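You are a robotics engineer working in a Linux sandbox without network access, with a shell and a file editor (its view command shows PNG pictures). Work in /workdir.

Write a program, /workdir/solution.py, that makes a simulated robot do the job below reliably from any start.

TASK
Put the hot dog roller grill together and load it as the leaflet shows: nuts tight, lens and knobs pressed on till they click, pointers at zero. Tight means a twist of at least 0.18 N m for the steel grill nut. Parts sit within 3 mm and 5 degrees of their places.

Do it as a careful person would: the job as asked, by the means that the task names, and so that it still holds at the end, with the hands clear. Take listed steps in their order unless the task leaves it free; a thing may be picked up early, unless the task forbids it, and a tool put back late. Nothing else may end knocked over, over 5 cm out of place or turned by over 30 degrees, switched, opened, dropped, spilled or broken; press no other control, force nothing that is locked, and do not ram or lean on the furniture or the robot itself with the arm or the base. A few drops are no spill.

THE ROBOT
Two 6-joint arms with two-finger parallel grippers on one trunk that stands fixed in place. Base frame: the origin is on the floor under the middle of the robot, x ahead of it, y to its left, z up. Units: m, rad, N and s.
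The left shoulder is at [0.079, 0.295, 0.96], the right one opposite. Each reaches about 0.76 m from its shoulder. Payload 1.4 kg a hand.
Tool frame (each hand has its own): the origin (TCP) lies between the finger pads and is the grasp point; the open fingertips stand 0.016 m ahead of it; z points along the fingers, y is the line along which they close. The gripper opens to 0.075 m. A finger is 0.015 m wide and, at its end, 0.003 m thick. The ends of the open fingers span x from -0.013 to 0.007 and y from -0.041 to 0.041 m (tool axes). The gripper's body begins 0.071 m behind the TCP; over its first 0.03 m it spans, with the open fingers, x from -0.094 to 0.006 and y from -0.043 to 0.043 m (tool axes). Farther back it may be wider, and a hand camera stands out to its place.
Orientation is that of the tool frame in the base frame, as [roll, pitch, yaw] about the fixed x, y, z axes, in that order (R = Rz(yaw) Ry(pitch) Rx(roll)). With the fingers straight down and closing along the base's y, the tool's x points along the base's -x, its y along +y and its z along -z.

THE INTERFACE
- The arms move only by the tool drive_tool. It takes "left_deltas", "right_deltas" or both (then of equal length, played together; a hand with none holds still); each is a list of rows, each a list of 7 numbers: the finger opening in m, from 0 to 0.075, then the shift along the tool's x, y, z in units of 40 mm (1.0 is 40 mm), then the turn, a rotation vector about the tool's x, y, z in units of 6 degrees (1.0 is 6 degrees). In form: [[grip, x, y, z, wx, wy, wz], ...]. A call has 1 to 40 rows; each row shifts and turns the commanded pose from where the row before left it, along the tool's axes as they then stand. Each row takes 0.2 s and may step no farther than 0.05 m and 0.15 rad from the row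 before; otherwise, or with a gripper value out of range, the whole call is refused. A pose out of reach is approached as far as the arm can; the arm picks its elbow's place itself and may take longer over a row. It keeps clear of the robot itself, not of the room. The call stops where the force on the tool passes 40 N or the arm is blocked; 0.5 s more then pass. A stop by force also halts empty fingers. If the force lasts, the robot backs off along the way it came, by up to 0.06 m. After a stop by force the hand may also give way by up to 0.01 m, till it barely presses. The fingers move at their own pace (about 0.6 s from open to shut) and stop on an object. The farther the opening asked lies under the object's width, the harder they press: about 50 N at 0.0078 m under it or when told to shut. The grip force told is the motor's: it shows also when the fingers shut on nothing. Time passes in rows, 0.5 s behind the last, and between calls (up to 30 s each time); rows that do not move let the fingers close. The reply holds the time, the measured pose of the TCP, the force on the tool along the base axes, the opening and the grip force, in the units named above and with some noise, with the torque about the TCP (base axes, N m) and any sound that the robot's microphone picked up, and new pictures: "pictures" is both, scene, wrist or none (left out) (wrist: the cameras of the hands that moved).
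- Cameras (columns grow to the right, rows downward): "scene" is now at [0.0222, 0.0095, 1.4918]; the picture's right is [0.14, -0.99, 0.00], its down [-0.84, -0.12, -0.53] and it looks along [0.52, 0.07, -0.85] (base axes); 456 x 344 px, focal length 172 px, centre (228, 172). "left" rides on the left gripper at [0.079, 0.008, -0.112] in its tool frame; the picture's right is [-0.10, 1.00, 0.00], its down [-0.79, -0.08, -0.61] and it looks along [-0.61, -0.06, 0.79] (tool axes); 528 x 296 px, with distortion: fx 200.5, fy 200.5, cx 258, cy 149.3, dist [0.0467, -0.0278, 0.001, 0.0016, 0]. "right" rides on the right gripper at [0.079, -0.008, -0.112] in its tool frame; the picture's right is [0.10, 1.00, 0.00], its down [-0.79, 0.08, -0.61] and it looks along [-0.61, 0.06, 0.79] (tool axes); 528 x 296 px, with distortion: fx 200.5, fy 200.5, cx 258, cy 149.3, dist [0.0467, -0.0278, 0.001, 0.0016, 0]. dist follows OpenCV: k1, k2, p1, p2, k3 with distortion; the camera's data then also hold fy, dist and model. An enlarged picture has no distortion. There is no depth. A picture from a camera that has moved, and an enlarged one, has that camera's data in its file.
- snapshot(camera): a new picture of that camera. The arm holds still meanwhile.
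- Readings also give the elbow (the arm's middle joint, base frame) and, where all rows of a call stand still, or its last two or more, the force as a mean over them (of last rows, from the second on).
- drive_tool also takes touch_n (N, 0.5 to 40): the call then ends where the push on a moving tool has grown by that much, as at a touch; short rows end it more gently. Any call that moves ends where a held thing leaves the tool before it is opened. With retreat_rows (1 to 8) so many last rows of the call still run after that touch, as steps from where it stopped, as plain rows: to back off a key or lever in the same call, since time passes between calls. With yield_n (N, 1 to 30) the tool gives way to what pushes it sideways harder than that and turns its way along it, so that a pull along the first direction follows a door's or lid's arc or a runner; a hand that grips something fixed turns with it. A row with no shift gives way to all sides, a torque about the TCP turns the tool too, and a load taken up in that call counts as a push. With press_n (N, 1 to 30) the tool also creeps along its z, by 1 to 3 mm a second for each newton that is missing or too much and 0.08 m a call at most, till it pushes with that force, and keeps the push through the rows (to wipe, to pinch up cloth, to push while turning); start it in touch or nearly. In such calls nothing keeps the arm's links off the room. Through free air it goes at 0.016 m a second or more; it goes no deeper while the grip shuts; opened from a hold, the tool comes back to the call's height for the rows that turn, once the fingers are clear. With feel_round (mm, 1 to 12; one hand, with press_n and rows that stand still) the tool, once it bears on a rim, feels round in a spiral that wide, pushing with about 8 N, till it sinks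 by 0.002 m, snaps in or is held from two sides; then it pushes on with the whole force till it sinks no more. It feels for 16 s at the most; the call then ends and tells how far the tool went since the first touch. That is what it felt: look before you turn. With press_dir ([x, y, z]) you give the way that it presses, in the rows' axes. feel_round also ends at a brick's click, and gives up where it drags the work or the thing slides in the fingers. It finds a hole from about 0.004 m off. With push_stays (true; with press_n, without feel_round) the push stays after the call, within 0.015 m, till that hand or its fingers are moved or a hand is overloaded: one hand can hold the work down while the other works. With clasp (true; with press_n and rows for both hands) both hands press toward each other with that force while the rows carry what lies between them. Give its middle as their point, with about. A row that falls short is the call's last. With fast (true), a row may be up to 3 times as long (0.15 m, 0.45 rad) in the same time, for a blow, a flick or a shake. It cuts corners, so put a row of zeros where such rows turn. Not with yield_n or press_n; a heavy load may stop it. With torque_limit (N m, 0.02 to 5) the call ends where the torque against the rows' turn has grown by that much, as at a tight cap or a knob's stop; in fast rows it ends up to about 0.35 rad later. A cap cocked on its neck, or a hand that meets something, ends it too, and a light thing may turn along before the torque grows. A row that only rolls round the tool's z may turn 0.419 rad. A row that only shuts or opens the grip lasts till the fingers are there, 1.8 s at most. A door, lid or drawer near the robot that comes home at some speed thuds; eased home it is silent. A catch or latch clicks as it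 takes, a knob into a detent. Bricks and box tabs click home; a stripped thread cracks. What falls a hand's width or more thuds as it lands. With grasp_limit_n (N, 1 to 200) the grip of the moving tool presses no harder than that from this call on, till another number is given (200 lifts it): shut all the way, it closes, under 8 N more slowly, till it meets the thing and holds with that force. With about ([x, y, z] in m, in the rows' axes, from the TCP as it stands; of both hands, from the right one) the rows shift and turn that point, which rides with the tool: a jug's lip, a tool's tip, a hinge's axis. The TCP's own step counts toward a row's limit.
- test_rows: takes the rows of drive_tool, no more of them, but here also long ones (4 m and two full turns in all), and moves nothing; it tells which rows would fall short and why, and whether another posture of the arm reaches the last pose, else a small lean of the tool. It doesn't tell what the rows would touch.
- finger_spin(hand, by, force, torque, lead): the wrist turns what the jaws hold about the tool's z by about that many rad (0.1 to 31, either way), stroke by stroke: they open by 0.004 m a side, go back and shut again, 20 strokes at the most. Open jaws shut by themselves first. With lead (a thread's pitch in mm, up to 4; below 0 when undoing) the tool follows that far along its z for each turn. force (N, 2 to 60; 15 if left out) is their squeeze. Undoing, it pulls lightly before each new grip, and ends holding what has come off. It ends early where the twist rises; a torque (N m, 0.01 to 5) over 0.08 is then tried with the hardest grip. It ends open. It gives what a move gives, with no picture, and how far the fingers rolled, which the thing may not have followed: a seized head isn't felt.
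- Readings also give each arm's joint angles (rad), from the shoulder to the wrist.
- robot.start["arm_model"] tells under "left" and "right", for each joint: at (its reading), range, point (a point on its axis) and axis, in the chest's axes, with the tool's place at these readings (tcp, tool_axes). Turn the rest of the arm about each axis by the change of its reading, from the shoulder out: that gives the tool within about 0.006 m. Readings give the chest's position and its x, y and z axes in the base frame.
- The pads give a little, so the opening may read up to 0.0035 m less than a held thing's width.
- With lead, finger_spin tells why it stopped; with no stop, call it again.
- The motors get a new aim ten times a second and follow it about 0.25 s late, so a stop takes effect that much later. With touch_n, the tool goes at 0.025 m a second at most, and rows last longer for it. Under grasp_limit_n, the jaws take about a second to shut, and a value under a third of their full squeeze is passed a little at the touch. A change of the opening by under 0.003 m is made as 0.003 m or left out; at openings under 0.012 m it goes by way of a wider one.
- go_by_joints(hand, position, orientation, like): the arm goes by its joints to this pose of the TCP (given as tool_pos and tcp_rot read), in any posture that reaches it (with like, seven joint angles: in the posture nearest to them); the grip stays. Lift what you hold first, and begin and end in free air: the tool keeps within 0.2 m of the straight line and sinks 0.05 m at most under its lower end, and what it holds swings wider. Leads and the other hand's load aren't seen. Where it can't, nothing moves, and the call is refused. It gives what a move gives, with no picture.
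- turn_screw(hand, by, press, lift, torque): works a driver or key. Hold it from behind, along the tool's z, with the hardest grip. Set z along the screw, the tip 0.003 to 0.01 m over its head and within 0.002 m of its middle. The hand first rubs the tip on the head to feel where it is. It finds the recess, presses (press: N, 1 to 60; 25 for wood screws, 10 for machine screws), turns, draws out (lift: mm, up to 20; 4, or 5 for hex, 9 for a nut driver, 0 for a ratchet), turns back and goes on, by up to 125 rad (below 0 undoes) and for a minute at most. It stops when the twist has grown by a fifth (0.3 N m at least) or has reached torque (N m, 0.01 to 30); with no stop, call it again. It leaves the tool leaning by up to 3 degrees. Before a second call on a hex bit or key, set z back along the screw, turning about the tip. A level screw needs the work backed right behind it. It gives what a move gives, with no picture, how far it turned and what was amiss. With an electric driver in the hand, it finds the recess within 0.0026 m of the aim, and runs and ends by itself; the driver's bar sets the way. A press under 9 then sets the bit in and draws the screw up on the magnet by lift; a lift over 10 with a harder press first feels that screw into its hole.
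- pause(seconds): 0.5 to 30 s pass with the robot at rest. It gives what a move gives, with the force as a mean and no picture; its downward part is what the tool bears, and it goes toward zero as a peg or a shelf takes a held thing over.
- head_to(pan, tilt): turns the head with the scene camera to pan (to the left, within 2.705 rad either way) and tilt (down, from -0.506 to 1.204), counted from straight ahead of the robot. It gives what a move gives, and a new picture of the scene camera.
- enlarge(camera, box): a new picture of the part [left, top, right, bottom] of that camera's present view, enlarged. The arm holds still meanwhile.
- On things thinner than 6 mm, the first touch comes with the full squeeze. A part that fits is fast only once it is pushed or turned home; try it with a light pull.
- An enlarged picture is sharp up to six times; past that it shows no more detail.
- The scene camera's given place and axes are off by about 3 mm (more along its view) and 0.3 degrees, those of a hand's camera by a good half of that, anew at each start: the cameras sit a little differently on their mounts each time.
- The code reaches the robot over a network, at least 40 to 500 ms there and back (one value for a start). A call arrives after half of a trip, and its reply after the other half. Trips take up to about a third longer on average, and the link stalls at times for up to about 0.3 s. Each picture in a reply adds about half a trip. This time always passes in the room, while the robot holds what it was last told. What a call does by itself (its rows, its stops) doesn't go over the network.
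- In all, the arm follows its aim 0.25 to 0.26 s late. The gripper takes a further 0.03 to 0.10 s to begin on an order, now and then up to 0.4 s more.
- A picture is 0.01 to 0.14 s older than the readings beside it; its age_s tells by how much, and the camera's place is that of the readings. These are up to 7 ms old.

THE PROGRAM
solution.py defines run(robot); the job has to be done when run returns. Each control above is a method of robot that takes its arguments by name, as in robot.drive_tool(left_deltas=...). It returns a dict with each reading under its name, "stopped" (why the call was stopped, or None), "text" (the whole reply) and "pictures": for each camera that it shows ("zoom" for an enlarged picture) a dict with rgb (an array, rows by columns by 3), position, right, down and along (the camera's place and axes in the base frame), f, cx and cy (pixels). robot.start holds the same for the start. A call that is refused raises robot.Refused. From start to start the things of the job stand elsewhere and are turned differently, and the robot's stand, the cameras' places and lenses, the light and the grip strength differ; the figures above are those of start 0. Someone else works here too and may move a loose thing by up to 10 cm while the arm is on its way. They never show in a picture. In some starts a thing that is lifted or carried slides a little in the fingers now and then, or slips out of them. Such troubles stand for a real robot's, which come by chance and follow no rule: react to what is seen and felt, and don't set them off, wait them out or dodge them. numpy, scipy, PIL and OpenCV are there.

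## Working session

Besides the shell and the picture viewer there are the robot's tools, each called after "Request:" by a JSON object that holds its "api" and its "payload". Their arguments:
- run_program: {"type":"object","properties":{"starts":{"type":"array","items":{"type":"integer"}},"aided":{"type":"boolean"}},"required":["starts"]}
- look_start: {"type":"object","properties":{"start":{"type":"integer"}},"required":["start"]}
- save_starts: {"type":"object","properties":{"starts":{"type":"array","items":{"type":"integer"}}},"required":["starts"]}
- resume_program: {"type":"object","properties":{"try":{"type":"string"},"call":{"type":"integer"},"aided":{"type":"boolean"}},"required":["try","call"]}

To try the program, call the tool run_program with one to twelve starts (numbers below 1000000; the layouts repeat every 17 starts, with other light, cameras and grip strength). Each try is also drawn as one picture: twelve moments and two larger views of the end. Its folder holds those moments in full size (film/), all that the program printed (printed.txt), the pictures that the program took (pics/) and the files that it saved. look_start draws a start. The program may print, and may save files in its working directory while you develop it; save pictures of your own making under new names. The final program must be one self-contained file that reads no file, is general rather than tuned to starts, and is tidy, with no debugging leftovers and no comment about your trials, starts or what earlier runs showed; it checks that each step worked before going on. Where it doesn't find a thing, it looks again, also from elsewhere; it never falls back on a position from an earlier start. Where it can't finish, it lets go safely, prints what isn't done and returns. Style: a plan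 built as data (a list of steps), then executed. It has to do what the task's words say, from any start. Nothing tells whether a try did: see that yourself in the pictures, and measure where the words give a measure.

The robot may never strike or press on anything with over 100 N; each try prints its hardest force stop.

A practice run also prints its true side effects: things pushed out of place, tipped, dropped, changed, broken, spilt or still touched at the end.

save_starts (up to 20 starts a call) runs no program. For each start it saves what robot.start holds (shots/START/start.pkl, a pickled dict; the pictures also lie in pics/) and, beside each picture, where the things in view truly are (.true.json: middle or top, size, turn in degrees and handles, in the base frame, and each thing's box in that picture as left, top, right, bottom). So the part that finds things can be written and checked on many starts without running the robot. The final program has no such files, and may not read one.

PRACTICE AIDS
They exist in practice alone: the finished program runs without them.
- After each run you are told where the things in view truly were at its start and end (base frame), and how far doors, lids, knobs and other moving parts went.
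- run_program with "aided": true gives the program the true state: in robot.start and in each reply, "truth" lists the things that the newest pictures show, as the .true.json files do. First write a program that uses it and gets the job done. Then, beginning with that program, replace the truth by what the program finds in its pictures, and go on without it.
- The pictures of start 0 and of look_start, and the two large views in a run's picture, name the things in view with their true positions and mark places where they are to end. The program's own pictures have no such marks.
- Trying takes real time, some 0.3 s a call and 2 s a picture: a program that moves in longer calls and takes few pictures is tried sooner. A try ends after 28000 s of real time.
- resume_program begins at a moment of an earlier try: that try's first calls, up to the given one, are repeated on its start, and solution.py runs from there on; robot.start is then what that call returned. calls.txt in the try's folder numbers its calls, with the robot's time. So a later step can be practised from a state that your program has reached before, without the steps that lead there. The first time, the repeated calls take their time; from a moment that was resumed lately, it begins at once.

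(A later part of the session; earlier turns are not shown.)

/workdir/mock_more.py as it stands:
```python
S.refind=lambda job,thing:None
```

```bash
cd /workdir && ls && wc -l src/*.py exp/rec.py exp/e11.py mock.py mock_more.py && cat exp/rec.py && cat exp/e11.py && cat mk.sh mklib.sh
```

```text
armerr.pkl
armerr.py
armfit.py
armfit2.py
armfit3.py
ba0.py
dev.py
exp
feas.py
fitgrill.py
fitparts.py
gp.pkl
lib.py
lib_old.py
mk.sh
mklib.sh
mock.py
mock_more.py
models0.py
models1.py
mont.py
pics
runs
shots
solution.py
src
start0
survey_dev.py
t1.py
t2.py
track.py
v
  106 src/a_geom.py
  129 src/b_shape.py
  176 src/c_kit.py
  209 src/d_vision.py
   77 src/e_kinematics.py
  147 src/f_kinds.py
  180 src/g_arm.py
   60 src/h_head.py
  177 src/i_scene.py
  197 src/j_job.py
   43 src/kin0.py
   76 exp/rec.py
   26 exp/e11.py
   39 mock.py
    1 mock_more.py
 1643 total
import pickle, time, os
np.set_printoptions(precision=2,suppress=True,linewidth=200)
U=np.array([1e3]*3+[57.3]*3)
LOG=[]
def log(*a):
    with open('trace.txt','a') as f: print(*a,file=f)
def F(v,d=1): return '['+' '.join(f'{x:.{d}f}' for x in np.ravel(v))+']'
class Rec:
    def __init__(s,robot):
        s.r=robot; s.start=robot.start; s.Refused=robot.Refused; s.f=open('log.pkl','wb'); s.n=0; s.dump('start',{},robot.start); s.t=0; s.job=None; LOG.append(s)
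    def dump(s,name,k,r):
        d={a:b for a,b in r.items() if a!='pictures'}
        d['pictures']={c:{a:b for a,b in p.items() if a!='rgb'} for c,p in r.get('pictures',{}).items()}
        pickle.dump((s.n,name,k,d),s.f); s.f.flush()
    def __getattr__(s,name):
        if name.startswith('__'): raise AttributeError(name)
        def call(**k):
            r=getattr(s.r,name)(**k); s.n+=1; s.dump(name,k,r); s.t=r.get('t',s.t)
            if r.get('stopped'): log(f'#{s.n} STOPPED',r['stopped'])
            for line in r['text'].split('\n'):
                if any(w in line.lower() for w in ('sound','click','heard','thud','crack')): log(f'#{s.n} TEXT',line[:200])
            return r
        return call
def N(): return f'#{LOG[0].n}'
def overlay(view,shape,T,screens,name):
    im=cv2.resize(view.rgb[:,:,::-1],None,fx=1.5,fy=1.5,interpolation=cv2.INTER_CUBIC)
    P=view.visible(shape,T,screens,5)[0]
    for u,v in (view.project(apply(T,P))+0.5)*1.5-0.5: cv2.circle(im,(int(round(u*4)),int(round(v*4))),3,(0,255,0),-1,cv2.LINE_AA,2)
    cv2.putText(im,name,(3,14),0,.5,(255,255,0),1); cv2.imwrite(f'o_{name.split()[0]}.jpg',im,[cv2.IMWRITE_JPEG_QUALITY,88])
def shape_name(shape): return 'grill' if shape is GRILL else next((k.name.split()[-1] for k in KINDS if k.shape is shape),'fingers')
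_locate=locate
LAST={}
def locate(shape,prior,cov,views,screens=(),**k):
    fit=_locate(shape,prior,cov,views,screens,**k); LAST.update(fit=fit,prior=prior,T=fit.T.copy(),views=[(v,v.camera.copy()) for v in views]); return fit
_observe=Arm.observe
def observe(self,shape,place,views,slack,screens=(),*a,**k):
    tool=self.tool(); t0=time.process_time(); r=_observe(self,shape,place,views,slack,screens,*a,**k); fit=LAST['fit']
    name=f'{LOG[0].n:04d}_{shape_name(shape)}'
    for i,(v,cam) in enumerate(LAST['views']):
        keep=v.camera; v.camera=cam; overlay(v,shape,LAST['T'],screens,name+'b'*i+f' {fit.share:.2f}'); v.camera=keep
    log(N(),'SEE',self.side[0],shape_name(shape),'ok' if r else 'FAIL',f'share {fit.share:.2f} n {fit.count} off',F(offset(LAST['prior'],LAST['T'])*U),'sd',F(np.sqrt(np.diag(fit.covariance))*U,2),'tool',F(offset(tool,self.tool())*U),f'{time.process_time()-t0:.1f}s')
    return r
Arm.observe=observe
_move=Arm.move
def move(self,T,*a,**k):
    way=offset(self.tool(),T); r=_move(self,T,*a,**k)
    log(N(),'  mv',self.side[0],'way',F((way*U)[:3],0),'miss',F(offset(self.tool(),T)*U),'lead',F((self.lead*U)[:3],0),'F',F(self.force),'M',F(self.moment,2),f'w {self.width*1e3:.1f}'+(' push '+F(k['push']) if 'push' in k else ''))
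    return r
Arm.move=move
_swing=Arm.swing
def swing(self,path,*a,**k):
    _swing(self,path,*a,**k); log(N(),' swing',self.side[0],'q',F(self.q/DEG,0),'miss',F(offset(self.reading,self.aim)*U),f't {LOG[0].t:.0f}')
Arm.swing=swing
_jaws=Arm.jaws
def jaws(self,o,**k):
    tool=self.tool(); _jaws(self,o,**k); log(N(),' jaws',self.side[0],f'{o*1e3:.1f} -> {self.width*1e3:.1f} f {self.reply[self.side+"_gripper_force"]:.0f} moved',F(offset(tool,self.tool())*U),'F',F(self.force))
Arm.jaws=jaws
def H(job,x,y,z,yaw=0): return job.scene.grill@at(x*MM,y*MM,z*MM)@turn(EZ,yaw*DEG)
def show(job,T): L=inv(job.scene.grill)@T; return F(L[:3,3]*1e3)+f' yaw {heading(L)/DEG:.1f}'
def say(*a): print(*a); log(N(),'==',*a)
def dump_state(job,name):
    pickle.dump(dict(grill=job.scene.grill,fixtures=[(next((k.name for k in KINDS if k.stand is s),None),T) for s,T in job.scene.fixtures[3:]],things=[(t.kind.name,t.T,t.placed) for t in job.scene.things],fix=job.head.fix,
        arms=[dict({k:getattr(a,k) for k in ('x','P','aim','q','lash','lead','opening','grip','calibrated','mount','reading')},held=job.scene.things.index(a.held) if a.held else None) for a in job.arms]),open(name,'wb'))

def checkpoint(job,name): dump_state(job,f'state_{LOG[0].n+getattr(LOG[0],"base",0)}_{name}.pkl')
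def restore(robot,path):
    st=pickle.load(open(path,'rb')); now=robot.start; s0=int(path.split('_start')[1].split('/')[0]); robot.base=int(path.split('state_')[1].split('_')[0])
    first=pickle.load(open(os.path.dirname(path)+'/first.pkl','rb')); robot.start=first; job=Job(robot); robot.start=now
    K={k.name:k for k in KINDS}; sc=job.scene=Scene(st['grill']); sc.fixtures+=[(K[n].stand,T) for n,T in st['fixtures']]; sc.things=[Thing(K[n],T,p) for n,T,p in st['things']]
    job.head.fix=st['fix']; job.head.wide.camera=job.head.wide.camera@st['fix']
    for a,d in zip(job.arms,st['arms']):
        held=d.pop('held'); a.__dict__.update(d); a.held=None if held is None else sc.things[held]
        x,P=a.x.copy(),a.P.copy(); a.note(now); a.x,a.P=x,P
    pickle.dump(first,open('first.pkl','wb')); return job
def begin(robot):
    pickle.dump(robot.start,open('first.pkl','wb')); return Job(robot)
def refind(job,thing):
    job.clear_view(padded(thing.T[:3,3],0.08)); sc=job.scene
    view=job.head.view(padded(thing.T[:3,3],0.17)); spots=sc.free_spots([thing]); spots=spots[norm(spots[:,:2]-thing.T[:2,3])<0.12]
    Ts=search(thing.kind,view,spots,[(s,T,0.002) for s,T in sc.fixtures[:2]]+job.robot_screens(),1)
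    if Ts: thing.T=Ts[0]
def run(robot):
    robot=Rec(robot); job=begin(robot); job.survey(); sc=job.scene
    say([sum(t.kind is k for t in sc.things) for k in KINDS])
    for kind,home in [(PAN,H(job,BED_X,0,DECK_Z,90))]+[(ROLLER,H(job,x,0,AXLE_Z,90)) for x in SLOT_XS[::-1]]+[(COVER,H(job,BED_X,j*STUD_Y,WALL_Z)) for j in (1,-1)]:
        checkpoint(job,kind.name.split()[-1]); loose=[t for t in sc.things if t.kind is kind and not t.placed]
        for attempt in range(5):
            hs={a:job.holds_for(a,loose[0],home) for a in job.arms}
            g=min([job.plan_grasp(a,t,*hs[a]) for a in job.arms for t in loose],key=lambda g:g.cost)
            if g.cost<11:
                if g.arm.calibrated: break
                job.calibrate(g.arm); continue
            ps=[(p,t) for a in job.arms for t in loose for p in [job.plan_pull(a,t,*hs[a])] if p]
            if not ps: say('no pull',g.cost); break
            p,t=min(ps,key=lambda p:p[0].cost)
            if not p.arm.calibrated: job.calibrate(p.arm); continue
            say('pull',kind.name,p.arm.side,f'g {g.cost:.1f} cost {p.cost:.1f} tilt {np.arccos(-p.start[2,2])/DEG:.0f} roll {p.arm.solve(p.start)[0][5]/DEG:.0f}',show(job,t.T),'way',F(p.way*1e3,0),'to',show(job,p.end))
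            job.pull(t,p); refind(job,t); say('  got',show(job,t.T))
        if not np.isfinite(g.cost): say('FAILED',kind.name); continue
        job.pick(g); ok=job.seat(g.arm,home); job.release(g.arm); g.thing.placed=True
        say(kind.name,g.arm.side,round(g.cost,1),ok,show(job,g.thing.T),round(robot.t),round(time.process_time()))
    job.travel(g.arm,PARKED); checkpoint(job,'end')
sh mklib.sh; cat lib.py exp/rec.py exp/$1.py > solution.py; python3 -c "import ast;ast.parse(open('solution.py').read())"
cat src/[a-y]_*.py > lib.py
```

```bash
cd /workdir && cat src/a_geom.py src/b_shape.py src/c_kit.py
```

```text
"""Assemble the hot dog roller grill and load it.

The head camera finds the grill and its parts by fitting edge models to enlarged pictures. The hand
cameras correct the arms' own readings against the same models, and guide each grasp and each fit.
The job is the list of steps that make_plan returns; run works through it.
"""
import itertools
from dataclasses import dataclass, field

import cv2
import numpy as np
from scipy.spatial import ConvexHull
from scipy.spatial.transform import Rotation

MM = 0.001
DEG = np.pi / 180
EX, EY, EZ = np.eye(3)
SIGNS = (1, -1)


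# ---------------------------------------------------------------- poses (4 x 4 matrices, or stacks of them)

def skew(v):
    return np.array([[0, -v[2], v[1]], [v[2], 0, -v[0]], [-v[1], v[0], 0]], float)


def pose(R=np.eye(3), p=(0, 0, 0)):
    R, p = np.asarray(R, float), np.asarray(p, float)
    T = np.zeros(np.broadcast_shapes(R.shape[:-2], p.shape[:-1]) + (4, 4))
    T[..., :3, :3], T[..., :3, 3], T[..., 3, 3] = R, p, 1
    return T


def turn(axis, angle):
    K, a = skew(axis), np.asarray(angle, float)[..., None, None]
    return pose(np.eye(3) + np.sin(a) * K + (1 - np.cos(a)) * (K @ K))


def at(x=0.0, y=0.0, z=0.0):
    return pose(p=np.stack(np.broadcast_arrays(x, y, z), axis=-1))


def inv(T):
    R = np.swapaxes(T[..., :3, :3], -1, -2)
    return pose(R, -(R @ T[..., :3, 3:])[..., 0])


def apply(T, points):
    origin = T[:3, 3] if T.ndim == 2 else T[..., None, :3, 3]
    return np.asarray(points, float) @ np.swapaxes(T[..., :3, :3], -1, -2) + origin


def shifted(T, d):
    return pose(T[..., :3, :3], T[..., :3, 3] + d)


def nudged(T, d):
    """T shifted by d[:3] and turned by d[3:] about its own origin, along the outer axes."""
    d = np.array(d, float)
    return pose(Rotation.from_rotvec(d[..., 3:]).as_matrix() @ T[..., :3, :3], T[..., :3, 3] + d[..., :3])


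def offset(A, B):
    """The nudge that takes pose A to pose B."""
    R = B[..., :3, :3] @ np.swapaxes(A[..., :3, :3], -1, -2)
    return np.concatenate([B[..., :3, 3] - A[..., :3, 3], Rotation.from_matrix(R).as_rotvec()], axis=-1)


def norm(v):
    return np.linalg.norm(v, axis=-1)


def unit(v):
    return np.asarray(v, float) / np.maximum(norm(v), 1e-12)[..., None]


def across(axis):
    """Two unit vectors at right angles to an axis and to each other."""
    u = unit(np.cross(axis, EX if abs(axis[0]) < 0.9 * norm(axis) else EY))
    return u, np.cross(unit(axis), u)


def heading(T):
    return np.arctan2(T[..., 1, 0], T[..., 0, 0])


def level(T, z):
    """The upright pose at height z with the place and heading of T."""
    return at(T[..., 0, 3], T[..., 1, 3], z) @ turn(EZ, heading(T))


def wrapped(angle, period=2 * np.pi):
    return (angle + period / 2) % period - period / 2


def spread(shift_mm, turn_deg, axes=np.eye(4)):
    """Covariance of a pose from its standard deviations, which hold along the given axes."""
    A = np.kron(np.eye(2), axes[:3, :3]) * np.r_[np.ones(3) * shift_mm * MM, np.ones(3) * turn_deg * DEG]
    return A @ A.T


def grid(*ranges):
    """All combinations of the ranges' values, as one flat array per range."""
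    return [a.ravel() for a in np.meshgrid(*[np.asarray(r, float) for r in ranges], indexing="ij")]


# ---------------------------------------------------------------- shapes

class Shape:
    """A rigid thing: convex solids, and the edges that pictures show of it. Built in mm."""

    PITCH = 0.7

    def __init__(self):
        self.solids, self.corners, self.rods, self.balls = [], [], [], []
        self.points, self.steps = np.zeros((0, 3)), np.zeros((0, 3))

    def solid(self, corners):
        corners = np.asarray(corners, float) * MM
        planes = ConvexHull(corners).equations
        self.solids.append(planes[np.unique(planes.round(5), axis=0, return_index=True)[1]])
        self.corners.append(corners)
        return self

    def _edge(self, points, steps):
        self.points = np.r_[self.points, points * MM]
        self.steps = np.r_[self.steps, np.broadcast_to(steps, points.shape) * MM]
        return self

    def line(self, *path):
        for a, b in zip(np.array(path[:-1], float), np.array(path[1:], float)):
            n = int(norm(b - a) / self.PITCH) + 1
            self._edge(a + np.outer(np.arange(n) + 0.5, b - a) / n, (b - a) / n)
        return self

    def ring(self, centre, radius, axis=EZ):
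        u, v = across(axis)
        n = int(2 * np.pi * radius / self.PITCH * 2) + 1
        t = np.arange(n)[:, None] * 2 * np.pi / n
        return self._edge(np.array(centre) + radius * (np.cos(t) * u + np.sin(t) * v),
                          (np.cos(t) * v - np.sin(t) * u) * 2 * np.pi * radius / n)

    def prism(self, outline, along, edges=True):
        a = np.asarray(outline, float)
        b = a + along
        if edges:
            self.line(*a, a[0]).line(*b, b[0])
            for p, q in zip(a, b):
                self.line(p, q)
        return self.solid(np.r_[a, b])

    def box(self, x, y, z, edges=True):
        outline = [(x[i], y[j], z[0]) for i, j in ((0, 0), (1, 0), (1, 1), (0, 1))]
        return self.prism(outline, (0, 0, z[1] - z[0]), edges)

    def outline(self, a, b, radius):
        """The two outlines of a cylinder, which depend on the point of view."""
        self.rods.append((np.array(a, float) * MM, np.array(b, float) * MM, radius * MM))
        return self

    def drum(self, a, b, radius, end_radius=None):
        u, v = across(np.subtract(b, a))
        t = np.linspace(0, 2 * np.pi, 16 if radius > 6 else 8, endpoint=False)[:, None]
        circle = np.cos(t) * u + np.sin(t) * v
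        return self.solid(np.r_[radius * circle + a, (end_radius or radius) * circle + b])

    def rod(self, a, b, radius):
        return self.outline(a, b, radius).drum(a, b, radius)

    def ball(self, centre, radius, side):
        """The outline of the half of a ball that lies toward side."""
        self.balls.append((np.array(centre, float) * MM, radius * MM, np.array(side, float)))
        return self

    def add(self, other, T):
        for planes, corners in zip(other.solids, other.corners):
            normals = planes[:, :3] @ T[:3, :3].T
            self.solids.append(np.c_[normals, planes[:, 3] - normals @ T[:3, 3]])
            self.corners.append(apply(T, corners))
        self.rods += [(apply(T, a), apply(T, b), radius) for a, b, radius in other.rods]
        self.balls += [(apply(T, centre), radius, T[:3, :3] @ side) for centre, radius, side in other.balls]
        return self._edge(apply(T, other.points) / MM, other.steps @ T[:3, :3].T / MM)

    def edges(self, eye):
        """Points on all edges and outlines as seen from eye, and the steps between them."""
        points, steps = [self.points], [self.steps]
        for a, b, radius in self.rods:
            axis = unit(b - a)
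            out = eye - a - (eye - a) @ axis * axis
            k = min(radius / norm(out), 1.0)
            n = int(norm(b - a) / MM / self.PITCH) + 1
            for sign in (1, -1):
                rim = radius * (k * unit(out) + sign * np.sqrt(1 - k * k) * np.cross(axis, unit(out)))
                points.append(a + rim + np.outer(np.arange(n) + 0.5, b - a) / n)
                steps.append(np.tile((b - a) / n, (n, 1)))
        for centre, radius, side in self.balls:
            k = min(radius / norm(eye - centre), 1.0)
            u, v = across(eye - centre)
            t = np.linspace(0, 2 * np.pi, 96, endpoint=False)[:, None]
            r = radius * np.sqrt(1 - k * k)
            rim = radius * k * unit(eye - centre) + r * (np.cos(t) * u + np.sin(t) * v)
            points.append(centre + rim)
            steps.append((np.cos(t) * v - np.sin(t) * u) * r * 2 * np.pi / 96 * (rim @ side > 0)[:, None])
        return np.concatenate(points), np.concatenate(steps)

    def surface(self):
        """Points spread over the edges and corners."""
        return np.concatenate([self.edges(EZ)[0][::14], *[corners[::2] for corners in self.corners]])

    def hides(self, eye, points, margin):
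        """Which points the solids, grown by margin, hide from the eye."""
        hidden = np.zeros(len(points), bool)
        rays = points - eye
        for planes in self.solids:
            room = margin - planes[:, :3] @ eye - planes[:, 3]
            rate = rays @ planes[:, :3].T
            t = room / np.where(np.abs(rate) < 1e-12, 1e-12, rate)
            enter = np.where(rate < 0, t, 0).max(axis=1, initial=0)
            leave = np.where(rate >= 0, t, 1).min(axis=1, initial=1)
            hidden |= enter < leave
        return hidden

    def gap(self, points, most):
        """A lower bound for each point's distance from the solids, up to most; below 0 inside."""
        def near(points, corners):
            return np.all((points > corners.min(axis=0) - most) & (points < corners.max(axis=0) + most), axis=1)

        gaps = np.full(len(points), float(most))
        rows = np.flatnonzero(near(points, np.concatenate(self.corners)))
        for planes, corners in zip(self.solids, self.corners) if len(rows) else ():
            close = rows[near(points[rows], corners)]
            gaps[close] = np.minimum(gaps[close], (points[close] @ planes[:, :3].T + planes[:, 3]).max(axis=1))
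        return gaps


# ---------------------------------------------------------------- the kit (mm; x away from the user, y to the left)

BED_X, DECK_Z, WALL_Z, AXLE_Z = 26.5, 45, 85, 76
SLOT_XS = BED_X + 30 * np.arange(-2, 3)
STUD_Y, STUD_Z, PIN_X = 112, 111, 55
SHAFT_X, SHAFT_Y, SHAFT_Z, LAMP_Z = -87.5, 55, 57, 54
BRACKET_X, BRACKET_Z = -59.5, 75
COVER_HEIGHT = 12


def grill_shape():
    s = Shape()
    r = 4
    x, y, heights = 107.5 - r, 132 - r, (6 + r, DECK_Z - r)
    s.solid([(i * (x + a * r), j * (y + b * r), z + k * c * r)
             for i in SIGNS for j in SIGNS for z, k in zip(heights, (-1, 1))
             for a, b, c in ((1, 0, 0), (0, 1, 0), (0, 0, 1), (.7, .7, 0), (.7, 0, .7), (0, .7, .7))])
    for i, z in itertools.product(SIGNS, heights):
        s.outline((i * x, -y, z), (i * x, y, z), r).outline((-x, i * y, z), (x, i * y, z), r)
    for i, j in itertools.product(SIGNS, SIGNS):
        s.outline((i * x, j * y, heights[0]), (i * x, j * y, heights[1]), r)
    lamp = (SHAFT_X, 0, DECK_Z), (SHAFT_X, 0, LAMP_Z)
    s.rod(*lamp, 5).ring(lamp[0], 5).ring(lamp[1], 5)
    for j in SIGNS:
        a, b = BED_X + j * 67, BED_X + j * 71
        s.box((a, b), (-85, 85), (DECK_Z, 50), False)
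        s.line((a, -85, 50), (b, -85, 50), (b, 85, 50), (a, 85, 50), (a, -85, 50))
        a, b = BED_X - 76, BED_X + 76
        s.box((a, b), (j * 104.1, j * 132), (DECK_Z, WALL_Z - 0.3))
        s.box((a, b), (j * 90, j * 104.1), (DECK_Z, 72), False)
        s.line((a, j * 90, 72), (a, j * 90, DECK_Z), (b, j * 90, DECK_Z), (b, j * 90, 72))
        for k in range(-3, 3):
            p, q = max(BED_X + 30 * k + 4.6, a), min(BED_X + 30 * k + 25.4, b)
            tooth = [(p, 72), (p, 80), (p + 3, WALL_Z), (q - 3, WALL_Z), (q, 80), (q, 72)]
            face = [(u, j * 90, w) for u, w in tooth]
            s.prism(face, (0, j * 14, 0), False).line(*face, *[(q + 9.2, j * 90, 72)] * (k < 2))
            for u, w in tooth[2:4]:
                s.line((u, j * 90, w), (u, j * 104, w))
        for u, top in ((BED_X, STUD_Z), (BED_X - PIN_X, 95), (BED_X + PIN_X, 95)):
            s.rod((u, j * STUD_Y, WALL_Z), (u, j * STUD_Y, top - 1), 3).ring((u, j * STUD_Y, top), 2)
        foot, neck, top = ((SHAFT_X, j * SHAFT_Y, z) for z in (DECK_Z, SHAFT_Z - 1, SHAFT_Z))
        s.rod(foot, neck, 4).ring(neck, 4).ring(top, 3)
        s.box((BRACKET_X - 6.7, BRACKET_X + 6.7), (j * 80.2, j * 95.8), (DECK_Z, BRACKET_Z - 0.2))
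        s.line(*[(BRACKET_X + u, j * v, BRACKET_Z - 0.2) for u, v in ((-2.7, 80), (-2.7, 91), (2.7, 91), (2.7, 80))])
    return s


def pan_shape():
    s = Shape().box((-85, 85), (-64, 64), (0, 2), False)
    for j in SIGNS:
        s.box((-84, 84), (j * 63.5, j * 65), (1, 16), False).box((j * 84.5, j * 86), (-63, 63), (1, 16), False)
        for inward, z in ((0, 0.7), (0, 16), (1.5, 2.2)):
            s.line((-81, j * (65 - inward), z), (81, j * (65 - inward), z))
            s.line((j * (86 - inward), -60, z), (j * (86 - inward), 60, z))
    return s


def roller_shape():
    s = Shape().rod((-87.3, 0, 0), (87.3, 0, 0), 10.9)
    for j in SIGNS:
        s.rod((j * 88.3, 0, 0), (j * 102, 0, 0), 3.95)
        for x, radius in ((87.3, 10.9), (88.3, 9.9), (102, 3.95), (103, 2.95)):
            s.ring((j * x, 0, 0), radius, EX)
    return s


def cover_shape():
    s = Shape().box((-76, 76), (-20, 20), (0, COVER_HEIGHT))
    for x in (-PIN_X, 0, PIN_X):
        s.ring((x, 0, COVER_HEIGHT), 3.5)
    return s


def nut_shape():
    s = Shape().outline((0, 0, 6.2), (0, 0, 16.8), 14.6).drum((0, 0, 6.2), (0, 0, 18), 14.3, 14)
    s.rod((0, 0, 0), (0, 0, 6.2), 8.3)
    for z, radius in ((0, 8.3), (6.2, 14.6), (18, 14), (18, 3.25)):
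        s.ring((0, 0, z), radius)
    return s


def lens_shape():
    s = Shape().rod((0, 0, 0), (0, 0, 9), 10).ring((0, 0, 0), 10).ring((0, 0, 9), 10).ball((0, 0, 8.5), 10, EZ)
    return s.drum((0, 0, 9), (0, 0, 14), 9.5, 8).drum((0, 0, 14), (0, 0, 18), 8, 3)


def knob_shape():
    s = Shape().rod((0, 0, 0.7), (0, 0, 10.5), 14.6).rod((0, 0, 10.5), (0, 0, 19.7), 14.15)
    s.drum((0, 0, 19.7), (0, 0, 21.7), 14.15, 12.2)
    for z, radius in ((0.7, 14.6), (19.7, 14.15), (21.7, 12.2)):
        s.ring((0, 0, z), radius)
    return s.line(*[(x, y, 22.1) for x, y in ((2, 1.4), (12.1, 1.4), (12.1, -1.4), (2, -1.4), (2, 1.4))])


def guard_shape():
    return Shape().box((-90, 90), (-2, 2), (0, 66)).box((-90, 90), (-2.9, 2.9), (66, 76))


def wiener_shape():
    s = Shape().rod((-65, 0, 0), (65, 0, 0), 9.9)
    for j in SIGNS:
        s.ball((j * 65, 0, 0), 9.9, j * EX).drum((j * 65, 0, 0), (j * 73, 0, 0), 9.5, 5)
    return s


def leaflet_shape():
    """The leaflet on its stand and the wall behind it, in the grill's frame."""
    s = Shape().prism([(122, -215, 0), (122, -215, 82), (247, -215, 355), (290, -215, 355), (290, -215, 0)],
                      (0, 430, 0), False)
    return s.box((280, 330), (-900, 900), (0, 600), False)


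def neighbours_shape():
    """The room left to whatever stands beside the work, in the grill's frame."""
    return Shape().box((-250, 300), (515, 900), (0, 110), False).box((-250, 300), (-900, -510), (0, 170), False)


def rack_shape():
    """The piece of the rack under one roller, in the roller's frame."""
    s = Shape()
    for j in SIGNS:
        s.box((j * 89, j * 104), (-25, 25), (-20, 1), False)
    return s


def tray_shape():
    """The piece of the tray under one wiener, in the wiener's frame."""
    return Shape().box((-85, 85), (-25, 25), (-16, -10), False)


def holder_shape():
    return Shape().box((-56, 56), (-19, 19), (-4, 18), False)


# ---------------------------------------------------------------- the hand (mm, in the tool frame)

TIP_Z = 16
FINGER_CUTS = [(TIP_Z, -6.5, 3.0), (5, -15, 4.6), (-5, -23, 6.2), (-20, -37, 11), (-40, -58, 19), (-56, -94, 23),
               (-72, -94, 25)]  # height, back edge, thickness


def hand_shape(opening):
    s, half = Shape(), opening / MM / 2
    for j, piece in itertools.product(SIGNS, zip(FINGER_CUTS, FINGER_CUTS[1:])):
        s.solid([(x, j * (half + y), z) for z, back, thick in piece for x in (back, 7) for y in (0, thick)])
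    return s.box((-94, 7), (-43, 43), (-88, -68), False).drum((-43.7, 0, -88), (-43.7, 0, -200), 30)


def finger_outlines(opening):
    """The outlines of the fingers as the hand's camera sees them."""
    s, half = Shape(), opening / MM / 2
    outer = [(7, 17.3, -35), (7, 10.85, -20), (7, 5.9, -5), (7, 4.5, 5), (7, 2.5, TIP_Z)]
    inner = [(7, 0, TIP_Z), (-4.6, 0, TIP_Z), (-11.8, 0, 8), (-18.4, 0, 0), (-24.6, 0, -10), (-35.1, 0, -25)]
    for j in SIGNS:
        s.line(*[(x, j * (half + y), z) for x, y, z in outer + inner])
    return s


def finger_points(opening):
    """Points all over the lower part of the fingers."""
    heights, backs, thicks = np.array(FINGER_CUTS[::-1], float).T
    z, u, v, j = grid((16, 13, 10, 7, 3, -1, -6, -12, -19, -27, -36), np.linspace(0, 1, 5), (0, 1), SIGNS)
    x = 7 + u * (np.interp(z, heights, backs) - 7)
    return np.c_[x, j * (opening / MM / 2 + v * np.interp(z, heights, thicks)), z] * MM


def body_points(opening):
    """Points on the rest of the hand: the roots of the fingers, the body, the camera and the wrist."""
    root = opening / MM / 2 + 22
    parts = [grid(np.linspace(-70, 7, 6), np.linspace(-root, root, 5), [-48]),
             grid(np.linspace(-94, 7, 7), np.linspace(-1, 1, 7) * max(45, root), (-66, -100)),
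             grid((20, 40, 60), (-15, 15), [-105]), grid((70, 94), (-22, 0, 22), (-99, -128)),
             grid((-78, -44, -10), (-34, 0, 34), (-130, -165, -200))]
    return np.concatenate([np.c_[tuple(p)] for p in parts]) * MM
```

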